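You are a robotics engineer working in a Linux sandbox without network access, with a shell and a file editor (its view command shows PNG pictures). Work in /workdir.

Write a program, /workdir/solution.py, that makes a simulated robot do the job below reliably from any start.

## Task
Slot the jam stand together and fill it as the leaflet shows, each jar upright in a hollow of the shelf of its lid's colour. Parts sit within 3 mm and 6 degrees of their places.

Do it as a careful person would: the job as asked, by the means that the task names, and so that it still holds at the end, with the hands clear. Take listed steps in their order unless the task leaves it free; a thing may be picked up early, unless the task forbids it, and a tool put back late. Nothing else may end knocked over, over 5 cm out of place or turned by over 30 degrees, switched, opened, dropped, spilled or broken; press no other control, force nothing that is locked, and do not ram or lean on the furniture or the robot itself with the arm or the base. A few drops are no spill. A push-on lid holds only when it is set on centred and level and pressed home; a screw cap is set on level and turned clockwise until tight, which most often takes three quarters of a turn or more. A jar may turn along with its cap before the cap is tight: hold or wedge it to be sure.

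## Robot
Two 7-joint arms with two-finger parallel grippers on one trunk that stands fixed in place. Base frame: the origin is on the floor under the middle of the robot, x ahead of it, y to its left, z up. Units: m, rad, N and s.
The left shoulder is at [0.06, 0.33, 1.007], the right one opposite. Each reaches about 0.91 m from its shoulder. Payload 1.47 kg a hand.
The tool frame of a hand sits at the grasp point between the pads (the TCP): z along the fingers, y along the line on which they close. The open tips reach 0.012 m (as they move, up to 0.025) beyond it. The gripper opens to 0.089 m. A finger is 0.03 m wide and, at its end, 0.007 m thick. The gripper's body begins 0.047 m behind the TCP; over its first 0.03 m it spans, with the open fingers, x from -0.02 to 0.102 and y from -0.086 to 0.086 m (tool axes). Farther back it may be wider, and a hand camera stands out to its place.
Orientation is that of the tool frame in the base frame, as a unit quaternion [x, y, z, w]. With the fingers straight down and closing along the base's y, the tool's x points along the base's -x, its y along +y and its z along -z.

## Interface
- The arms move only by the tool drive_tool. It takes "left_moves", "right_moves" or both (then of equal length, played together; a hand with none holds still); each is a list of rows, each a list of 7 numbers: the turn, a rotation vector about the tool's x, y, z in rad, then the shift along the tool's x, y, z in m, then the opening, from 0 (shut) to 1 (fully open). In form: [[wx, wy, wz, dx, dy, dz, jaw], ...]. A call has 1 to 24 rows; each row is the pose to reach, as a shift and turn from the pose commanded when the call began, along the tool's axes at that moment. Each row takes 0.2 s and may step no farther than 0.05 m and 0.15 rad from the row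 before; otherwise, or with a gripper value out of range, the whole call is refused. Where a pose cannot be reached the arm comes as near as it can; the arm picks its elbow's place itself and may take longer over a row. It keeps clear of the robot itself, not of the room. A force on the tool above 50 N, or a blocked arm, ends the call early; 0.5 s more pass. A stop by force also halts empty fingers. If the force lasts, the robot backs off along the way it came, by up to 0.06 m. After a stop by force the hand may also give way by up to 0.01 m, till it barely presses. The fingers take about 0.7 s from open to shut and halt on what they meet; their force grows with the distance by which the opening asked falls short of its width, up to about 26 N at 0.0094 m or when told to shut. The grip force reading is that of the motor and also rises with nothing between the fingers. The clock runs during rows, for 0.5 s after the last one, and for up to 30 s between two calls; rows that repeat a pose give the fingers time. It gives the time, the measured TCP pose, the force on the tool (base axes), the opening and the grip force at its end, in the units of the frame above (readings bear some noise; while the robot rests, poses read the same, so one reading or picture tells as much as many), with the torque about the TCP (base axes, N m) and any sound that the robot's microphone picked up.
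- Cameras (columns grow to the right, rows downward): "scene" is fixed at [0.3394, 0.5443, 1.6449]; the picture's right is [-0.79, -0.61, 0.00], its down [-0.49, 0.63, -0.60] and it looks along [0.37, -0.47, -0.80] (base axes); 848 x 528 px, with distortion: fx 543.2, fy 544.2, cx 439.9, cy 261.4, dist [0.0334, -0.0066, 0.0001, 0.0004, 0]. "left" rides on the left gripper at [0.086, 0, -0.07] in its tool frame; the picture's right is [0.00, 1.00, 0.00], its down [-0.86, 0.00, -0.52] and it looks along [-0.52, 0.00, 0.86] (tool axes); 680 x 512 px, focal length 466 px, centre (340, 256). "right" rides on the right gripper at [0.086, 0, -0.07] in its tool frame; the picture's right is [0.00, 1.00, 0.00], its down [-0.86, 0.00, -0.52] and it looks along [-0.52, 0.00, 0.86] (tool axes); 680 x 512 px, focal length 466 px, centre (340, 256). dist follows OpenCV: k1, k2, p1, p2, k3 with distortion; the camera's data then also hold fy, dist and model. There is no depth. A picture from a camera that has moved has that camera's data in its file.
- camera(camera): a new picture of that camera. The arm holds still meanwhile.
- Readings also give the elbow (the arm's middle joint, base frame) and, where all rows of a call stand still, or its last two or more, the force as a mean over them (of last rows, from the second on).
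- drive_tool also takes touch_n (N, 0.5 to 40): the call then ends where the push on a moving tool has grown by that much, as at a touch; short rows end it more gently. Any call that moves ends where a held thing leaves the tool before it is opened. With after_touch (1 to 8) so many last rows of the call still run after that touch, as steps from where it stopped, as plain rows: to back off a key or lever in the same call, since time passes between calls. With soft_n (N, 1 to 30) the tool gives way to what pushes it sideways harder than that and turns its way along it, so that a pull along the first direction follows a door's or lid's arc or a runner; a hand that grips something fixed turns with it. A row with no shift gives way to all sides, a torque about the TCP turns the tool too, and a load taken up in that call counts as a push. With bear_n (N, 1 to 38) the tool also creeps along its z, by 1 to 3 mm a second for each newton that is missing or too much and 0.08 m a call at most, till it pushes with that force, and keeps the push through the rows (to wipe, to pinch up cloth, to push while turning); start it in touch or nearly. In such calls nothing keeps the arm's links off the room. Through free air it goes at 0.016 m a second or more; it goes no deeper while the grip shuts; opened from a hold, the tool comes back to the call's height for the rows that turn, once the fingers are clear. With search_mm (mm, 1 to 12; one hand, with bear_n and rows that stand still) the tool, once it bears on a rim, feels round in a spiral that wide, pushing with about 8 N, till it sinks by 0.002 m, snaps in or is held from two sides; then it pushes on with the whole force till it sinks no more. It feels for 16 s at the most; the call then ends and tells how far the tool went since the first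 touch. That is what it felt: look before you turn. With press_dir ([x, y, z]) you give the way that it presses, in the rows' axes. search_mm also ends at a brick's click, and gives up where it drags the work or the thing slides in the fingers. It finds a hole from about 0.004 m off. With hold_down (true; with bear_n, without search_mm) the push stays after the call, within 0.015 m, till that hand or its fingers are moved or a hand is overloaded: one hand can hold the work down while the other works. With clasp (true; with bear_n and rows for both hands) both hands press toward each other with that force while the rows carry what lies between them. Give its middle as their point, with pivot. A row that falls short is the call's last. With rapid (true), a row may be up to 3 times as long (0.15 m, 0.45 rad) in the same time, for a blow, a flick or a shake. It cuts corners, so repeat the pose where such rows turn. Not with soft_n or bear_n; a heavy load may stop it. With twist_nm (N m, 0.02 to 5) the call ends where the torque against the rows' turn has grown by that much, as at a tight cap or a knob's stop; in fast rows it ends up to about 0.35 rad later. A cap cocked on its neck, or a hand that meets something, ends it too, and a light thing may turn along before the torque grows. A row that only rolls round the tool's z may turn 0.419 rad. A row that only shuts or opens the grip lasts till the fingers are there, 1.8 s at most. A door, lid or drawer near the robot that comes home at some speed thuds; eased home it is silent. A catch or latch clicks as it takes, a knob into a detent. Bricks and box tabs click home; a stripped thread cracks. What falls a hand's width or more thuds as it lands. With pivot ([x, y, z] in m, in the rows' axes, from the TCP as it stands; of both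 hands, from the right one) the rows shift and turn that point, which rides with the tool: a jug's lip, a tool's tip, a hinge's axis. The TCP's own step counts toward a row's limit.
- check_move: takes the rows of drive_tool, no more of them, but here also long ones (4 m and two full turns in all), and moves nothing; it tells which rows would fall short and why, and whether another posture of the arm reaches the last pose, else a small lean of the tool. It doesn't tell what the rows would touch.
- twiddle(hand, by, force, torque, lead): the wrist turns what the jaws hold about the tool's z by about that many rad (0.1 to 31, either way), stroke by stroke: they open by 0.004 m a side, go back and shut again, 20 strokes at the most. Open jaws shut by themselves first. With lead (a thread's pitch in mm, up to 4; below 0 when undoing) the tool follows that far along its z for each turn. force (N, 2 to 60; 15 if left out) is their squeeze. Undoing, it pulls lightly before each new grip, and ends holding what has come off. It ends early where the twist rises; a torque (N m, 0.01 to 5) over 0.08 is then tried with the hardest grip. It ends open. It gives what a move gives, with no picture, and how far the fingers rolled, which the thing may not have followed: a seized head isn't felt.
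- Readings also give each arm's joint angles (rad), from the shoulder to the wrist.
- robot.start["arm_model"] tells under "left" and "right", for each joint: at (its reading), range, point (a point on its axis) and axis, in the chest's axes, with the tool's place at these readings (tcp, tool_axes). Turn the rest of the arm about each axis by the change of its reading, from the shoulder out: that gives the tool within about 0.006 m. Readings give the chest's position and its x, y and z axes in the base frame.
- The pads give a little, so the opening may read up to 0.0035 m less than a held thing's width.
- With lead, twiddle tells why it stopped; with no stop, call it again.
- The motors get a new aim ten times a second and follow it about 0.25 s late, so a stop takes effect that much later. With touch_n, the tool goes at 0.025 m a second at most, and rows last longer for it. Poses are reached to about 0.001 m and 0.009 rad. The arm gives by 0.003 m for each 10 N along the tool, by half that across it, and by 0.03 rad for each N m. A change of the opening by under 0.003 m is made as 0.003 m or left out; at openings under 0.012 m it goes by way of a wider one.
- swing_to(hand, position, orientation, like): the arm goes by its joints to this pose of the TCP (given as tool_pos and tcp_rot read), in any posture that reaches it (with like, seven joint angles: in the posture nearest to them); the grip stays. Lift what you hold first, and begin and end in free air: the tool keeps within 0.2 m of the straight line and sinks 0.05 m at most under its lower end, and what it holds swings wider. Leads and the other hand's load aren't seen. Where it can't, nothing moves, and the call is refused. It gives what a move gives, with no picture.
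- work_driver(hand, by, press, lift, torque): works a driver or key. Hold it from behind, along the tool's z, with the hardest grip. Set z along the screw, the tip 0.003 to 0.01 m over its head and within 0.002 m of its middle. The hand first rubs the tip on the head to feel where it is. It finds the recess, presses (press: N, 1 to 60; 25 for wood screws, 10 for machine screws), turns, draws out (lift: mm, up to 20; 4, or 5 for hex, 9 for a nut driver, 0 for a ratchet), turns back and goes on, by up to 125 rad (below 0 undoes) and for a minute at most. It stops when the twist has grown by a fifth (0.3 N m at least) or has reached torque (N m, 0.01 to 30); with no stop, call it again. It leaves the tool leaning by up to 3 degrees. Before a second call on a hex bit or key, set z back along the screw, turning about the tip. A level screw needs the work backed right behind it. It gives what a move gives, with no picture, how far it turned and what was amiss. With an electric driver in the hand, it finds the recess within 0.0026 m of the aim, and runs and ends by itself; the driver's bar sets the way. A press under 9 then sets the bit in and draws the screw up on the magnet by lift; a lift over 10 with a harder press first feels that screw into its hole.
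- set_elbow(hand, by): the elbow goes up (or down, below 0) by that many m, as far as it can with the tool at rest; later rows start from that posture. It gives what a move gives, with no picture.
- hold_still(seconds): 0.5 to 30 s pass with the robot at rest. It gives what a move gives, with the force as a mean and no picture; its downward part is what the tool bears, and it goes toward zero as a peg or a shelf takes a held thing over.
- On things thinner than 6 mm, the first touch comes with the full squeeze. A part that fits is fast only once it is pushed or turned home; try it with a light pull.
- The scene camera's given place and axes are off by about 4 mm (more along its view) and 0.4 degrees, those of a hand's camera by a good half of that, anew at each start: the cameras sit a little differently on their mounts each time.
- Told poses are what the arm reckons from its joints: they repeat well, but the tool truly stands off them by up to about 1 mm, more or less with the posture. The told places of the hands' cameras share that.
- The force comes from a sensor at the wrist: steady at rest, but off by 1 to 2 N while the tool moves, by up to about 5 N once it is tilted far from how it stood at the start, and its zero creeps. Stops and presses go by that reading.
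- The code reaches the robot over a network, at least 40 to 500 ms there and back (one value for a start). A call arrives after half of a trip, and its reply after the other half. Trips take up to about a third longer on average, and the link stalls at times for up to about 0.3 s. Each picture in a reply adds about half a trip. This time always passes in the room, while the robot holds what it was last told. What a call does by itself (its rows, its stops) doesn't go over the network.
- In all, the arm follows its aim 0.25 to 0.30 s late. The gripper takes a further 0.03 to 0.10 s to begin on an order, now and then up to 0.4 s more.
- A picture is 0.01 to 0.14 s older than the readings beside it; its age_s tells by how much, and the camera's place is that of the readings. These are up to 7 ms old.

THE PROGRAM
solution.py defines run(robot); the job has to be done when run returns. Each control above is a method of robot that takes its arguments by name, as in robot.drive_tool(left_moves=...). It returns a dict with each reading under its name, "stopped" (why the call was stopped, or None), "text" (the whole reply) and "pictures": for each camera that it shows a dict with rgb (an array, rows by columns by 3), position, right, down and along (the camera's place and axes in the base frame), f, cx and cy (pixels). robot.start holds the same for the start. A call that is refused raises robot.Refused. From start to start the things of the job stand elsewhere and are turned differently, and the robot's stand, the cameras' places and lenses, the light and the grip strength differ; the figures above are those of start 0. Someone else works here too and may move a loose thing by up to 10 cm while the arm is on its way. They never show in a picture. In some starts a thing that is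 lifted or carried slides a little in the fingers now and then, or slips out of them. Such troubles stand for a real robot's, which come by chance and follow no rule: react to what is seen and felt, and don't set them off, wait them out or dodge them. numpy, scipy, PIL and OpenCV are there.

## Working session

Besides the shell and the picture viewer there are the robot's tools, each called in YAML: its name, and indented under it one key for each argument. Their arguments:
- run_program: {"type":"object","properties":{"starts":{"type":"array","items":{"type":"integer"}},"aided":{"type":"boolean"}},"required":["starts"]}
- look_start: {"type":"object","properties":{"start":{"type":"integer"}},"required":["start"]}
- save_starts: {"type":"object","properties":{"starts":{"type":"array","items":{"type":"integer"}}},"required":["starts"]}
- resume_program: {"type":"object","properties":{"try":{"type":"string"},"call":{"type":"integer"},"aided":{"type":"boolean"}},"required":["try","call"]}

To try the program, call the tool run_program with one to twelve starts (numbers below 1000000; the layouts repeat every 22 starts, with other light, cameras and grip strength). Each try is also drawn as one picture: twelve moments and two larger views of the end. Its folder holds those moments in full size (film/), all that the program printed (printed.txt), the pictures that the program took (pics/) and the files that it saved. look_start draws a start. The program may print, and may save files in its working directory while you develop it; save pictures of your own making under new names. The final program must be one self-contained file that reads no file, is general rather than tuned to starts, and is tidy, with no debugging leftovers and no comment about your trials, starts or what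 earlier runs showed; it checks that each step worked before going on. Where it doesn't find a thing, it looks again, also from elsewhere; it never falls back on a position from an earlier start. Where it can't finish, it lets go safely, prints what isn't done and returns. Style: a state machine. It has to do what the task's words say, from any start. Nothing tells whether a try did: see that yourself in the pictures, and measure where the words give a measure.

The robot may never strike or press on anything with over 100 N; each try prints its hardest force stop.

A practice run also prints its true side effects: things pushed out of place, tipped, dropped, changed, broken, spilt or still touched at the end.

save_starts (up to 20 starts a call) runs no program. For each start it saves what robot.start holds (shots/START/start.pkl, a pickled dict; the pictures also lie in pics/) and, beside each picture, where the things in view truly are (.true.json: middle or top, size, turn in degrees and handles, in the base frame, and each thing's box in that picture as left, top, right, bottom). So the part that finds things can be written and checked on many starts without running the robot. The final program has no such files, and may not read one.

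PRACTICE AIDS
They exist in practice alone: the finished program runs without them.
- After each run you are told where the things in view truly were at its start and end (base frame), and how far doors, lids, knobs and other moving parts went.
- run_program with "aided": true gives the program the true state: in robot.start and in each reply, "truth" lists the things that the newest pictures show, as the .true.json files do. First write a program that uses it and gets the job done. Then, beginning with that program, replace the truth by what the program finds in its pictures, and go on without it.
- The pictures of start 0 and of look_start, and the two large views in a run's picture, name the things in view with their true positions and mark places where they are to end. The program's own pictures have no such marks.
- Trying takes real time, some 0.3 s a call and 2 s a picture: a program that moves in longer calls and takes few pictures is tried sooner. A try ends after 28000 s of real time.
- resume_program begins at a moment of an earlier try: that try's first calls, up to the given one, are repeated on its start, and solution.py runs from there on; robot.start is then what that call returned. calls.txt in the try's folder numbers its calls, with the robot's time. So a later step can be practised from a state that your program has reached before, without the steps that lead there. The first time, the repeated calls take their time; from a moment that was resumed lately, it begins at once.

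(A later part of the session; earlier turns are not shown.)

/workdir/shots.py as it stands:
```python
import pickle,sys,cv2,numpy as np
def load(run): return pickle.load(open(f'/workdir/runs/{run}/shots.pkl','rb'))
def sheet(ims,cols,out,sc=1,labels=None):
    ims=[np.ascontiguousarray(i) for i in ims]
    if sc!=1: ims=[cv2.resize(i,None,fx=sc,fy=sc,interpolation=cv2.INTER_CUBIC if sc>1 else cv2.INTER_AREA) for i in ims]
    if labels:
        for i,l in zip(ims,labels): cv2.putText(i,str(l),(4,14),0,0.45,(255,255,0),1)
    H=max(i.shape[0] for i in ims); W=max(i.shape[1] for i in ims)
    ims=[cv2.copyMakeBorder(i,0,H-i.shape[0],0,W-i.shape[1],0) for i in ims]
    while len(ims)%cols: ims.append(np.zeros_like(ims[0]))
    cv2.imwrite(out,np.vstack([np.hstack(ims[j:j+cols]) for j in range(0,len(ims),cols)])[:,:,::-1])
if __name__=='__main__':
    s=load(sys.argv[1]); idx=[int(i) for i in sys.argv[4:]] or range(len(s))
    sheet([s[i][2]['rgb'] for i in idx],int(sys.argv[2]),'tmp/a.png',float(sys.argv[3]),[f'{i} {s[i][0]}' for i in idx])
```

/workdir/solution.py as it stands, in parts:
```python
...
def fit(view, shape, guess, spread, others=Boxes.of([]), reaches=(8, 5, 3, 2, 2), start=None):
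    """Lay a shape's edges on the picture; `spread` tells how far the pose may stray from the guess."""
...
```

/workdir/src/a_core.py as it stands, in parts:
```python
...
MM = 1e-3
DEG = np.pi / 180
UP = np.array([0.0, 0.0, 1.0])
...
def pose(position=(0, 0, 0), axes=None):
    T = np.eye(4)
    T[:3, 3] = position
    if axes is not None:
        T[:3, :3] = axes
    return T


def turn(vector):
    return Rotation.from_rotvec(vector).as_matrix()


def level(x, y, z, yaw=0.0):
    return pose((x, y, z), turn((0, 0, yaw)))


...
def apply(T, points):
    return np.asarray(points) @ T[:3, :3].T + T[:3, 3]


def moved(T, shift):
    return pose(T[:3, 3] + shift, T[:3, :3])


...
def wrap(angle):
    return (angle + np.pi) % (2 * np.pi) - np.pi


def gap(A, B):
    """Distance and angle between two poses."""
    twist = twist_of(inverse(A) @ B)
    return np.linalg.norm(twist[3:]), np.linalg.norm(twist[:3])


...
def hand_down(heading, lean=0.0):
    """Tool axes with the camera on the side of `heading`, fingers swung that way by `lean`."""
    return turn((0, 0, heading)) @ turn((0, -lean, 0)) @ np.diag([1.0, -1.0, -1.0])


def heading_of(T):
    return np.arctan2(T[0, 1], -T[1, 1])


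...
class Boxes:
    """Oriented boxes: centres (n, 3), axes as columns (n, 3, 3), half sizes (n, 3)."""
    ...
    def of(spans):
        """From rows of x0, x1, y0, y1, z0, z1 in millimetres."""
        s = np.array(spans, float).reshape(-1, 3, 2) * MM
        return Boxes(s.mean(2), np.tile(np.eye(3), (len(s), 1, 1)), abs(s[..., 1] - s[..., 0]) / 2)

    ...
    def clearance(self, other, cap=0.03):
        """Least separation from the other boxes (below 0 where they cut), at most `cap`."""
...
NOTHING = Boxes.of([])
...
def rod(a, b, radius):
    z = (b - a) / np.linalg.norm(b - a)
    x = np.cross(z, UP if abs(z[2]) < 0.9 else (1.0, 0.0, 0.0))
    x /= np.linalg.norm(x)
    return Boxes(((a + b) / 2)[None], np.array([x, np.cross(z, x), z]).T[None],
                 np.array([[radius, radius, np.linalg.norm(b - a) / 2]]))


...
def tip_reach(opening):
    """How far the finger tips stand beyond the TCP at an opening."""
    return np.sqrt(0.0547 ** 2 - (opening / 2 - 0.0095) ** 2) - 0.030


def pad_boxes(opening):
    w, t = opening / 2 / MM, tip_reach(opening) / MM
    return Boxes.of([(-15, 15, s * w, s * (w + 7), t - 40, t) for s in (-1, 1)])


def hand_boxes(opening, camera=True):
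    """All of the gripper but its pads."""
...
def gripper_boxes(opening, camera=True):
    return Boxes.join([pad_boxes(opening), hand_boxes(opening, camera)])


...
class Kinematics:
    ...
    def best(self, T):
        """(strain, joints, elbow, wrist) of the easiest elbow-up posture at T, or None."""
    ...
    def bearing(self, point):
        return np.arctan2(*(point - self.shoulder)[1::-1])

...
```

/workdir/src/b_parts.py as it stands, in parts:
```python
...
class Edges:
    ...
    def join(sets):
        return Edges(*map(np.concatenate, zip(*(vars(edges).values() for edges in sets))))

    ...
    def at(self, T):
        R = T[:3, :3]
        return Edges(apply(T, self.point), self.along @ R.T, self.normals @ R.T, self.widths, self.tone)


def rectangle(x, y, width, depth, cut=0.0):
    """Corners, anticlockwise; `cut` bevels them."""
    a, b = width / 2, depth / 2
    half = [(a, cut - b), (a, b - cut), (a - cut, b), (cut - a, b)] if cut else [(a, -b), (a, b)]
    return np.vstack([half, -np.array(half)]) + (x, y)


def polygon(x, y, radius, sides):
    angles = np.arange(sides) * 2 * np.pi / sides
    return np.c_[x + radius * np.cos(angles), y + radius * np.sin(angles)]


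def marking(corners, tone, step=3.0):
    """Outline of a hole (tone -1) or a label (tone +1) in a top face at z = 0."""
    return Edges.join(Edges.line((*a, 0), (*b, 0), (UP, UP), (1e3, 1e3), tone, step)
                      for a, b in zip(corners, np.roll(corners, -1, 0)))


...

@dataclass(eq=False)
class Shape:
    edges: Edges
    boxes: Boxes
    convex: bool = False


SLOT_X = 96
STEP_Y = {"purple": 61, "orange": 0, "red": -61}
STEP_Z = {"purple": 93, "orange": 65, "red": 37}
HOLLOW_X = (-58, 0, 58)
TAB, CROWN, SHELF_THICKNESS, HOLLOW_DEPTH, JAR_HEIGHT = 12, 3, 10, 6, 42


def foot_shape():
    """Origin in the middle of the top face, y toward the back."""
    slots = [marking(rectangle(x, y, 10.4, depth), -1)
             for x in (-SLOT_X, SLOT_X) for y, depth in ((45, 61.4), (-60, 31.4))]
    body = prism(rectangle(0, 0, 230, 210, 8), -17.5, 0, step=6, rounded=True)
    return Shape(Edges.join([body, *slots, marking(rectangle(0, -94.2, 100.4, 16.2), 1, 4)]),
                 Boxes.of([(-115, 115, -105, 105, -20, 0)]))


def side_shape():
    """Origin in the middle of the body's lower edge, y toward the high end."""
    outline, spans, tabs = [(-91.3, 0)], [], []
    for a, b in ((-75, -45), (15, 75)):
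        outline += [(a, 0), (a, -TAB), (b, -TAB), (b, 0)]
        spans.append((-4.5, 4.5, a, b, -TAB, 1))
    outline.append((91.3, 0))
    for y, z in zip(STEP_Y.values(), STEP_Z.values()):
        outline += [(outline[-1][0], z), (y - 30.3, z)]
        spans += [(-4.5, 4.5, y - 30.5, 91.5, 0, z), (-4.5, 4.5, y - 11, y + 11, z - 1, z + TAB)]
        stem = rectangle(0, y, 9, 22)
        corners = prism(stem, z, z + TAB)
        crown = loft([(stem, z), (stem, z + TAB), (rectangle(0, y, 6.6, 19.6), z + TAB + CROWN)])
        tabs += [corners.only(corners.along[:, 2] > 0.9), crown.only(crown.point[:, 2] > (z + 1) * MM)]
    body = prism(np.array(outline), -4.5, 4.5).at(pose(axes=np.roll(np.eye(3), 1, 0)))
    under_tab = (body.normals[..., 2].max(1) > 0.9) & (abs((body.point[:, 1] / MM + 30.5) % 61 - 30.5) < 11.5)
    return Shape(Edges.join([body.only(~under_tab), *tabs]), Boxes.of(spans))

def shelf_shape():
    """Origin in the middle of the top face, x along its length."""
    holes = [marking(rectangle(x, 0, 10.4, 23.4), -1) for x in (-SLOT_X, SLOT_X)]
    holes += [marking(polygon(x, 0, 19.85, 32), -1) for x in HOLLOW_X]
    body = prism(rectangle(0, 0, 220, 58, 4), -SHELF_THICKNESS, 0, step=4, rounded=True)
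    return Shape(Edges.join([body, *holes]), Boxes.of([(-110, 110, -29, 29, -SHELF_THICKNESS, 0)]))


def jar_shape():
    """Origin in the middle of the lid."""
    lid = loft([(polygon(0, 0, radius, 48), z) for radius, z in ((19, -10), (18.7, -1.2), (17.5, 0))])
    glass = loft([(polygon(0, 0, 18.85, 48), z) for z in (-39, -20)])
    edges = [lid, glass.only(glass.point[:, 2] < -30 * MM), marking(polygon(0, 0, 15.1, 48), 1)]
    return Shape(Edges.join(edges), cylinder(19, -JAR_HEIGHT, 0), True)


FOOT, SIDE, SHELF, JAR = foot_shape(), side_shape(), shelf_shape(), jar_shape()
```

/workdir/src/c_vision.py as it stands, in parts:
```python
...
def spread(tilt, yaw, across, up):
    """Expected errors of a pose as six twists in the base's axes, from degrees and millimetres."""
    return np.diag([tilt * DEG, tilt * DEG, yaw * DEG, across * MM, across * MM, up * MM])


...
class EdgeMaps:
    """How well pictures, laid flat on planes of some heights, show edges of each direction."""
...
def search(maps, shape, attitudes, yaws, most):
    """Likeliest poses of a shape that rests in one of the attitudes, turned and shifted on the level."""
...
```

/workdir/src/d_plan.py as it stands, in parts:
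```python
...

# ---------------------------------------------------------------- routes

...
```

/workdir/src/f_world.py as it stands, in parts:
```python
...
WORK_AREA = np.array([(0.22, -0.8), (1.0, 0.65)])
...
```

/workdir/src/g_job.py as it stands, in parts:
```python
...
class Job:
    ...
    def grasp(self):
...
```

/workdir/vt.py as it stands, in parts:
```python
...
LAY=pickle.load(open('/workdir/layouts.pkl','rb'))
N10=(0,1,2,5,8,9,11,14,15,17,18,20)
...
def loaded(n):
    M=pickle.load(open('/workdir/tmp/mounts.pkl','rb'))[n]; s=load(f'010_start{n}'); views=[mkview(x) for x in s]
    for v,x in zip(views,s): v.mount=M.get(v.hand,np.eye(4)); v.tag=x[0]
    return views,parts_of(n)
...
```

View /workdir/tmp/a.png

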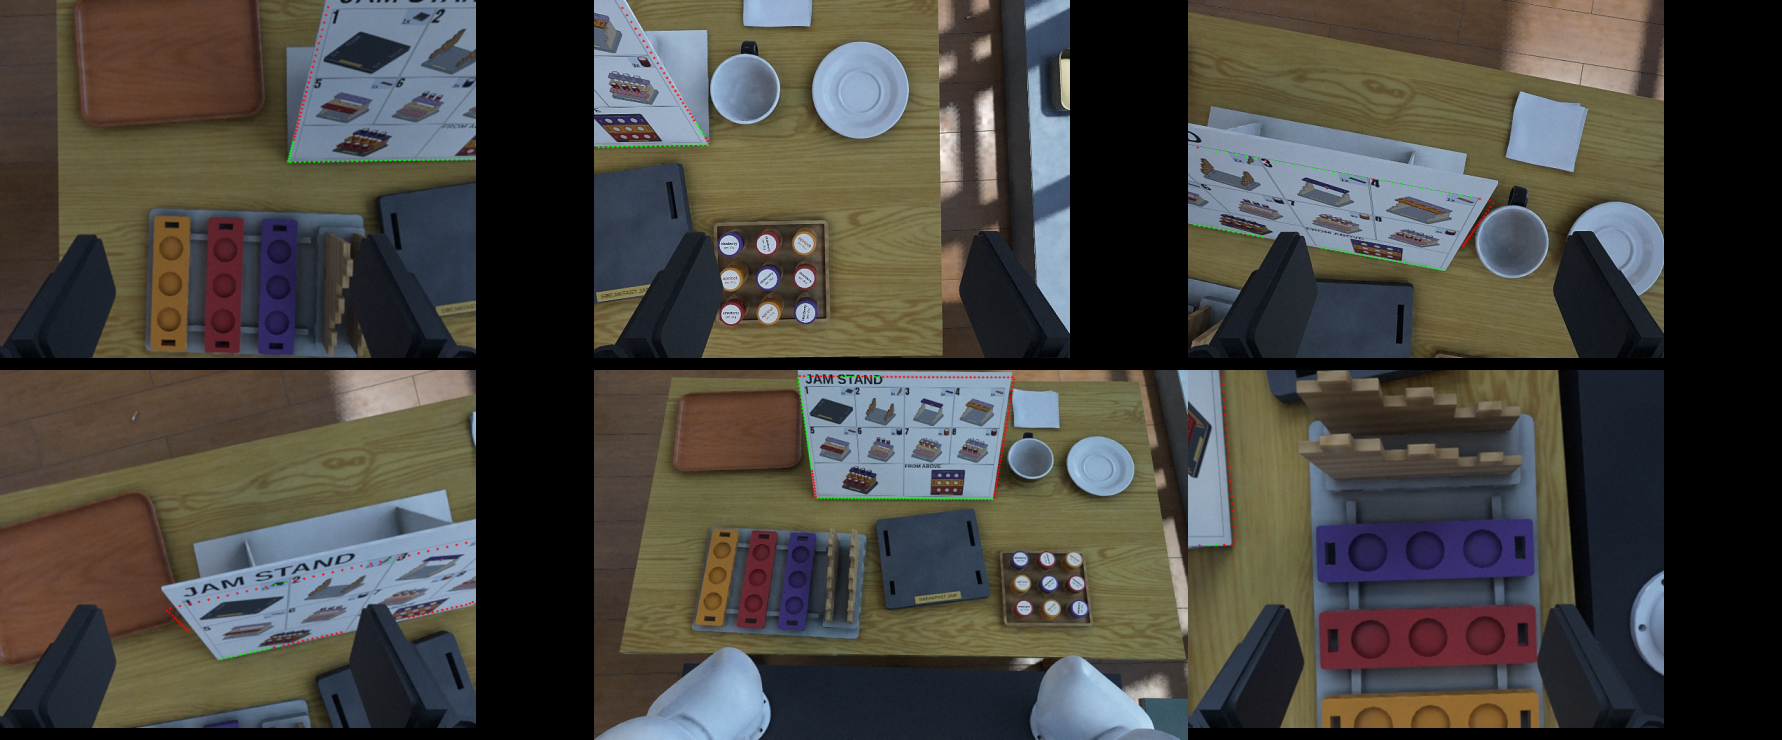

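```bash
cd /workdir && python3 - <<'E'
s=open('src/b_parts.py').read()
s=s.replace('''FOOT, SIDE, SHELF, JAR = foot_shape(), side_shape(), shelf_shape(), jar_shape()''','''def leaflet_shape():
    """Origin in the middle of the lower edge, from which the card leans back toward y."""
    leaning = pose(axes=turn((55 * DEG, 0, 0)))
    return Shape(marking(rectangle(0, 160, 420, 320), 1, 6).at(leaning),
                 Boxes.of([(-220, 220, -5, 330, -30, 8)]).at(leaning), True)


FOOT, SIDE, SHELF, JAR, LEAFLET = foot_shape(), side_shape(), shelf_shape(), jar_shape(), leaflet_shape()''')
s=s.replace('''    holes += [marking(polygon(x, 0, 19.85, 32), -1) for x in HOLLOW_X]
''','''    holes += [slot.at(pose(-SHELF_THICKNESS * MM * UP, turn((np.pi, 0, 0)))) for slot in holes]
    holes += [marking(polygon(x, 0, 19.85, 32), -1) for x in HOLLOW_X]
''')
open('src/b_parts.py','w').write(s)

s=open('src/d_plan.py').read()
a=s.index('@dataclass(eq=False)\nclass Grasp'); b=s.index('# ---------------------------------------------------------------- routes')
s=s[:a]+'''@dataclass(eq=False)
class Grasp:
    tool: np.ndarray        # the TCP in the part's frame
    opening: float          # to come down and to let go
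    width: float            # what the shut gripper should read
    cost: float
    in_hollow: bool = False


def dipped(x, y, depth, width, heading, lean):
    """The TCP at which the pads dip `depth` under a top face, evenly about x, y (millimetres)."""
    axes, way, lean = hand_down(heading, lean), np.copysign(1, lean), abs(lean)
    ahead = min(30 * np.cos(lean), depth / max(np.tan(lean), 1e-3))
    behind = depth * np.tan(lean)
    corner = apply(level(x, y, -depth, heading), (way * (behind - ahead) / 2, 0, 0)) * MM
    return pose(corner + axes @ (way * 15 * MM, 0, -tip_reach(width * MM)), axes)


def side_grasps():
    """Across the thickness, best deep down and near the middle; else by the ends of the middle tab."""
    for way, lean, y, depth in itertools.product((-1, 1), (0, 15, 30, 45, 60), (-60, -25, 8, 35, 60), (20, 30, 40)):
        axes = hand_down(way * np.pi / 2, lean * DEG)
        z = max(z for colour, z in STEP_Z.items() if y > STEP_Y[colour] - 31) - depth
        tool = pose(np.array([0, y, z + 8]) * MM - (tip_reach(9 * MM) - 8 * MM) * axes[:, 2], axes)
        if z > 15 and hand_boxes(20 * MM).at(tool).clearance(SIDE.boxes) > 5 * MM:
            cost = ((y - 10) / 60) ** 2 + ((lean - 20) / 60) ** 2 + (40 - depth) / 60 + 0.1 * (way > 0)
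            yield Grasp(tool, 20 * MM, 9 * MM, cost)
    for heading, lean in itertools.product((0, np.pi), np.array([15, 30, 45]) * DEG):
        axes = hand_down(heading, lean)
        tips = (STEP_Z["orange"] + 1.2 + 4.5 * np.tan(lean)) * MM * UP
        yield Grasp(pose(tips - tip_reach(22 * MM) * axes[:, 2], axes), 30 * MM, 22 * MM, 0.8 + lean ** 2)


def fallen_side_grasps():
    """From either face: by the top step, aslant so that it can be stood up, or from edge to edge."""
    for way in (-1, 1):
        face = pose((way * 4.5 * MM, 0, 0), np.array([(0, 0, 1), (0, -way, 0), (way, 0, 0)]).T)
        for heading, lean in ((np.pi, 60), (np.pi, 45), (np.pi, 30), (np.pi, 15), (0, -25), (0, -15)):
            tool = face @ dipped(82 if lean != 60 else 84, -way * 61, 7, 61, heading, lean * DEG)
            yield Grasp(tool, 69 * MM, 61 * MM, 1.5 + ((45 - abs(lean)) / 40) ** 2)
        for heading, lean in itertools.product((-np.pi / 2, np.pi / 2), np.array([0, 20, 40]) * DEG):
            for z, y, width, cost in ((40, 0, 80, 1.0), (32.5, -28, 65, 1.3), (20, -61, 64, 2.0)):
                tool = face @ dipped(z, -way * y, 7, width, heading, lean)
                yield Grasp(tool, (width + 8) * MM, width * MM, cost + lean ** 2)


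def shelf_grasps():
    """Across the width; else from one outer hollow to the other, or by the wall in front of a hollow."""
    for heading, lean in itertools.product((0, np.pi), np.array([0, 20, 30, 45]) * DEG):
        for x in (-58, -29, 0, 29, 58):
            yield Grasp(dipped(x, 0, 8.5, 58, heading, lean), 70 * MM, 58 * MM, (x / 70) ** 2 + 0.5 * lean ** 2)
        wall = 10 if lean else 16
        pinches = [(x, wall / 2 - 29, wall, heading, (1.5 + lean if lean else 0.4) + (x / 50) ** 2) for x in HOLLOW_X]
        if lean:
            pinches.append((0, 0, 79, heading + np.pi / 2, 0.3 + 2 * (lean - 0.6) ** 2))
        for x, y, width, way, cost in pinches:
            yield Grasp(dipped(x, y, 5.2, width, way, lean), min(width + 12, 86) * MM, width * MM, cost, True)


def jar_grasps():
    for lean in (10, 20, 30, 40, 50):
        axes = hand_down(0, lean * DEG)
        yield Grasp(pose(-12 * MM * UP - (tip_reach(38 * MM) - 12 * MM) * axes[:, 2], axes),
                    47 * MM, 37.5 * MM, ((lean - 20) / 50) ** 2)


GRASPS = {SIDE: [*side_grasps(), *fallen_side_grasps()], SHELF: list(shelf_grasps()), JAR: list(jar_grasps())}
SYMMETRY = {FOOT: 1, SIDE: 1, SHELF: 2, JAR: 24}


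def way_out(tool):
    """The steepest direction along the pads: the way to come and go without brushing what they grip."""
    way = UP - tool[2, 1] * tool[:3, 1]
    return way / np.linalg.norm(way)


def effort(kinematics, tool, opening, obstacles):
    """How hard and how tight it is to come down to a tool pose; infinite where it can't be done."""
    if tool[2, 2] > -0.2 or abs(wrap(heading_of(tool) - kinematics.bearing(tool[:3, 3]))) > 2.6:
        return np.inf
    low, high = kinematics.best(tool), kinematics.best(moved(tool, 0.025 * UP))
    if low is None or high is None:
        return np.inf
    strain, _, elbow, wrist = low
    hand = gripper_boxes(opening)
    room = min(hand.at(moved(tool, rise * way_out(tool))).clearance(obstacles, 8 * MM) for rise in (0, 0.025, 0.06))
    arm = Boxes.join([rod(elbow, wrist, 0.05), rod(wrist, apply(tool, (0, 0, -0.2)), 0.05)])
    if room < 0.8 * MM or arm.clearance(obstacles) < 5 * MM:
        return np.inf
    return max(strain, high[0]) + 1.5 * MM / room


def easiest(kinematics, shape, T, grasp, obstacles):
    """(effort, pose) for the easiest of the ways round in which a shape can be taken to lie at T."""
    ways = [T @ level(0, 0, 0, 2 * np.pi * k / SYMMETRY[shape]) for k in range(SYMMETRY[shape])]
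    return min(((effort(kinematics, P @ grasp.tool, grasp.opening, obstacles), P) for P in ways),
               key=lambda way: way[0])


'''+s[b:]
open('src/d_plan.py','w').write(s)
E
cat > tmp/w9.py <<'E'
exec(open('/workdir/vt.py').read())
for g in GRASPS[SIDE][-48:][:24]:
    print(f'w{g.width*1e3:.0f} z{g.tool[:3,2]} self {gripper_boxes(g.opening).at(g.tool).clearance(SIDE.boxes)*1e3:.1f} shut {pad_boxes(g.width+.002).at(g.tool).clearance(SIDE.boxes)*1e3:.1f}',end=' | ')
print()
for n in N10:
    if 'leaflet' not in LAY[n]: continue
    views,parts=loaded(n); t=LAY[n]['leaflet'][0]; T=level(*t['centre'][:2],.753,t['yaw']*DEG)@level(0,-.095,0); t0=time.time()
    vs=[v for v in views if v.tag in('survey','calib')]
    maps=EdgeMaps(vs,WORK_AREA,4*MM,.3,NOTHING); line=f'{n}: '
    for P in search(maps,LEAFLET,[level(0,0,.753)],np.arange(0,360,2)*DEG,8):
        f=fit(vs,LEAFLET,P,spread(.1,2,8,1),NOTHING,(12,8,5,3,2)); line+=f'{gap(T,f.pose)[0]*1e3:.0f}:{f.support:.2f}/{f.count} '
    print(line,f'{time.time()-t0:.1f}s')
E
python3 tmp/w9.py
```

```text
w61 z[ 0.5   0.   -0.87] self 4.0 shut 1.0 | w61 z[ 0.71  0.   -0.71] self 4.0 shut 1.0 | w61 z[ 0.87  0.   -0.5 ] self 4.0 shut 1.0 | w61 z[ 0.97  0.   -0.26] self 2.6 shut 1.0 | w61 z[ 0.91  0.   -0.42] self 4.0 shut 1.0 | w61 z[ 0.97  0.   -0.26] self 2.6 shut 1.0 | w80 z[1. 0. 0.] self 0.0 shut 0.0 | w65 z[1. 0. 0.] self 2.0 shut 1.0 | w64 z[1. 0. 0.] self 4.0 shut 1.0 | w80 z[ 0.94 -0.34  0.  ] self 3.9 shut 1.0 | w65 z[ 0.94 -0.34  0.  ] self 4.0 shut 1.0 | w64 z[ 0.94 -0.34  0.  ] self 4.0 shut 1.0 | w80 z[ 0.77 -0.64  0.  ] self 4.0 shut 1.0 | w65 z[ 0.77 -0.64  0.  ] self 4.0 shut 1.0 | w64 z[ 0.77 -0.64  0.  ] self 4.0 shut 1.0 | w80 z[1. 0. 0.] self -0.0 shut -0.0 | w65 z[1. 0. 0.] self 2.0 shut 1.0 | w64 z[1.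 0. 0.] self 4.0 shut 1.0 | w80 z[0.94 0.34 0.  ] self 4.0 shut 1.0 | w65 z[0.94 0.34 0.  ] self 4.0 shut 1.0 | w64 z[0.94 0.34 0.  ] self 4.0 shut 1.0 | w80 z[0.77 0.64 0.  ] self 4.0 shut 1.0 | w65 z[0.77 0.64 0.  ] self 4.0 shut 1.0 | w64 z[0.77 0.64 0.  ] self 4.0 shut 1.0 | 
0: 4:0.84/410 22:0.24/434 24:0.21/401 56:0.21/448 792:0.84/66 42:0.22/395 544:0.23/264 73:0.47/455  1.5s
1: 787:0.66/113 783:0.68/112 367:0.35/306 832:0.77/68 831:0.83/68 389:0.36/289 358:0.28/327 372:0.37/298  1.3s
2: 749:0.57/82 750:0.31/80 748:0.43/76 749:0.57/82 752:0.35/74 22:0.26/670 749:0.40/74 58:0.27/694  1.3s
5: 0:0.73/427 23:0.25/437 20:0.22/410 500:0.30/361 40:0.30/452 486:0.28/387 516:0.24/339 71:0.36/467  1.4s
8: 2:0.59/564 9:0.41/568 28:0.22/546 52:0.24/572 47:0.25/537 72:0.41/566 72:0.23/522 813:0.85/62  1.5s
9: 4:0.71/477 26:0.23/461 9:0.43/483 50:0.25/490 73:0.36/495 42:0.22/453 62:0.22/438 86:0.38/500  1.6s
11: 2:0.62/478 13:0.28/470 603:0.55/242 67:0.23/408 412:0.26/433 18:0.21/491 612:0.61/255 61:0.23/516  1.4s
14: 3:0.78/595 8:0.40/606 31:0.22/570 52:0.26/623 48:0.25/546 721:0.48/74 73:0.36/632 713:0.52/72  1.5s
15: 3:0.94/412 8:0.40/419 33:0.25/402 55:0.47/426 73:0.40/431 430:0.27/607 59:0.23/383 86:0.31/359  1.5s
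17: 806:0.65/78 12:0.42/603 10:0.44/597 806:0.66/78 796:0.38/73 37:0.24/586 788:0.36/68 64:0.30/603  1.3s
20: 3:0.63/425 367:0.35/576 370:0.33/521 8:0.35/430 428:0.24/393 374:0.29/491 394:0.33/458 365:0.29/638  1.5s
```

```bash
cd /workdir && ls -la . src old tmp | head -120 && cat build.sh && wc -l src/*
```

```text
.:
total 196
drwxr-xr-x 10 agent agent  4096 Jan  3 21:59 .
drwxr-xr-x 22 root  root   4096 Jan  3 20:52 ..
drwxr-xr-x  2 agent agent  4096 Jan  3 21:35 __pycache__
-rwxr-xr-x  1 agent agent   241 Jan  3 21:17 build.sh
-rw-r--r--  1 agent agent   698 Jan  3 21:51 held.py
-rw-r--r--  1 agent agent 57558 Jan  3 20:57 layouts.pkl
-rw-r--r--  1 agent agent   632 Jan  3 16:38 mont.py
-rw-r--r--  1 agent agent   798 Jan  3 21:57 moves.py
drwxr-xr-x  3 agent agent  4096 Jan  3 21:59 old
drwxr-xr-x  2 agent agent  4096 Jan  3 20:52 pics
-rw-r--r--  1 agent agent   358 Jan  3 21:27 pv.py
drwxr-xr-x 36 agent agent  4096 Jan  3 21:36 runs
drwxr-xr-x 28 agent agent  4096 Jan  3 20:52 shots
-rw-r--r--  1 agent agent   952 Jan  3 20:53 shots.py
-rw-r--r--  1 agent agent 57885 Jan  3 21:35 solution.py
drwxr-xr-x  2 agent agent  4096 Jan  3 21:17 src
drwxr-xr-x  3 agent agent  4096 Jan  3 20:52 start0
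drwxr-xr-x  2 agent agent  4096 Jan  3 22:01 tmp
-rw-r--r--  1 agent agent  1641 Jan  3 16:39 util.py
-rw-r--r--  1 agent agent  4048 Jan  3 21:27 vt.py

old:
total 12
drwxr-xr-x  3 agent agent 4096 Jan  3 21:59 .
drwxr-xr-x 10 agent agent 4096 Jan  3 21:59 ..
drwxr-xr-x  2 agent agent 4096 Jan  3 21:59 src_012

src:
total 104
drwxr-xr-x  2 agent agent  4096 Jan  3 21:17 .
drwxr-xr-x 10 agent agent  4096 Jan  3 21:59 ..
-rw-r--r--  1 agent agent 10157 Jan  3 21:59 a_core.py
-rw-r--r--  1 agent agent  6728 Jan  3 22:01 b_parts.py
-rw-r--r--  1 agent agent 12740 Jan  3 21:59 c_vision.py
-rw-r--r--  1 agent agent  7382 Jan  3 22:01 d_plan.py
-rw-r--r--  1 agent agent  2381 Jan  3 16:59 dev.py
-rw-r--r--  1 agent agent  3181 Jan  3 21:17 e_arm.py
-rw-r--r--  1 agent agent  6833 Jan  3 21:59 f_world.py
-rw-r--r--  1 agent agent 10659 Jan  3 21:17 g_job.py
-rw-r--r--  1 agent agent  3958 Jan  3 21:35 log.py
-rw-r--r--  1 agent agent  4624 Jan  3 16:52 t1.py
-rw-r--r--  1 agent agent   387 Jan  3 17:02 t2.py
-rw-r--r--  1 agent agent  1762 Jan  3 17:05 t3.py
-rw-r--r--  1 agent agent  1938 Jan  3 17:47 t4.py

tmp:
total 19840
drwxr-xr-x  2 agent agent    4096 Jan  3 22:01 .
drwxr-xr-x 10 agent agent    4096 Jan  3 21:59 ..
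-rw-r--r--  1 agent agent 1537140 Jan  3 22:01 a.png
-rw-r--r--  1 agent agent 3165657 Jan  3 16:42 b.png
-rw-r--r--  1 agent agent    1434 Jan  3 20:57 lay.py
-rw-r--r--  1 agent agent 4167718 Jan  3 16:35 m0.png
-rw-r--r--  1 agent agent 4143555 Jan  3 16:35 m12.png
-rw-r--r--  1 agent agent 2847971 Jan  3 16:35 m18.png
-rw-r--r--  1 agent agent 4336421 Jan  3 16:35 m6.png
-rw-r--r--  1 agent agent    4093 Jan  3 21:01 mounts.pkl
-rw-r--r--  1 agent agent     861 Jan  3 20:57 moved.py
-rw-r--r--  1 agent agent    2185 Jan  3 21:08 p1.py
-rw-r--r--  1 agent agent    1060 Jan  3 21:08 p2.py
-rw-r--r--  1 agent agent     861 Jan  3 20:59 v1.py
-rw-r--r--  1 agent agent     534 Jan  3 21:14 v10.py
-rw-r--r--  1 agent agent    1137 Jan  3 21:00 v2.py
-rw-r--r--  1 agent agent     882 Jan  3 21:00 v3.py
-rw-r--r--  1 agent agent    1851 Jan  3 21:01 v4.py
-rw-r--r--  1 agent agent     883 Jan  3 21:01 v5.py
-rw-r--r--  1 agent agent     889 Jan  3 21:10 v6.py
-rw-r--r--  1 agent agent     418 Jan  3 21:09 v7.py
-rw-r--r--  1 agent agent    1361 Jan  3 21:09 v8.py
-rw-r--r--  1 agent agent    1304 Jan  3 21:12 v9.py
-rw-r--r--  1 agent agent     373 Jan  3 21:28 w1.py
-rw-r--r--  1 agent agent    2329 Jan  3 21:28 w2.py
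-rw-r--r--  1 agent agent     406 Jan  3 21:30 w3.py
-rw-r--r--  1 agent agent    1283 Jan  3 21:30 w4.py
-rw-r--r--  1 agent agent     774 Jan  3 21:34 w5.py
-rw-r--r--  1 agent agent     200 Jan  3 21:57 w6.py
-rw-r--r--  1 agent agent    1274 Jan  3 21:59 w7.py
-rw-r--r--  1 agent agent     651 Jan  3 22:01 w8.py
-rw-r--r--  1 agent agent     833 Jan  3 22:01 w9.py
#!/bin/sh
# build.sh [dev [STOP_AFTER]]
cd /workdir; cat src/[a-z]_*.py > solution.py
if [ "$1" = dev ]; then cat src/log.py >> solution.py; echo "STOP_AFTER=${2:-0}" >> solution.py; fi
python3 -m py_compile solution.py && wc -l solution.py
  266 src/a_core.py
  150 src/b_parts.py
  247 src/c_vision.py
  141 src/d_plan.py
   34 src/dev.py
   68 src/e_arm.py
  149 src/f_world.py
  254 src/g_job.py
   67 src/log.py
   74 src/t1.py
    8 src/t2.py
   31 src/t3.py
   38 src/t4.py
 1527 total
```

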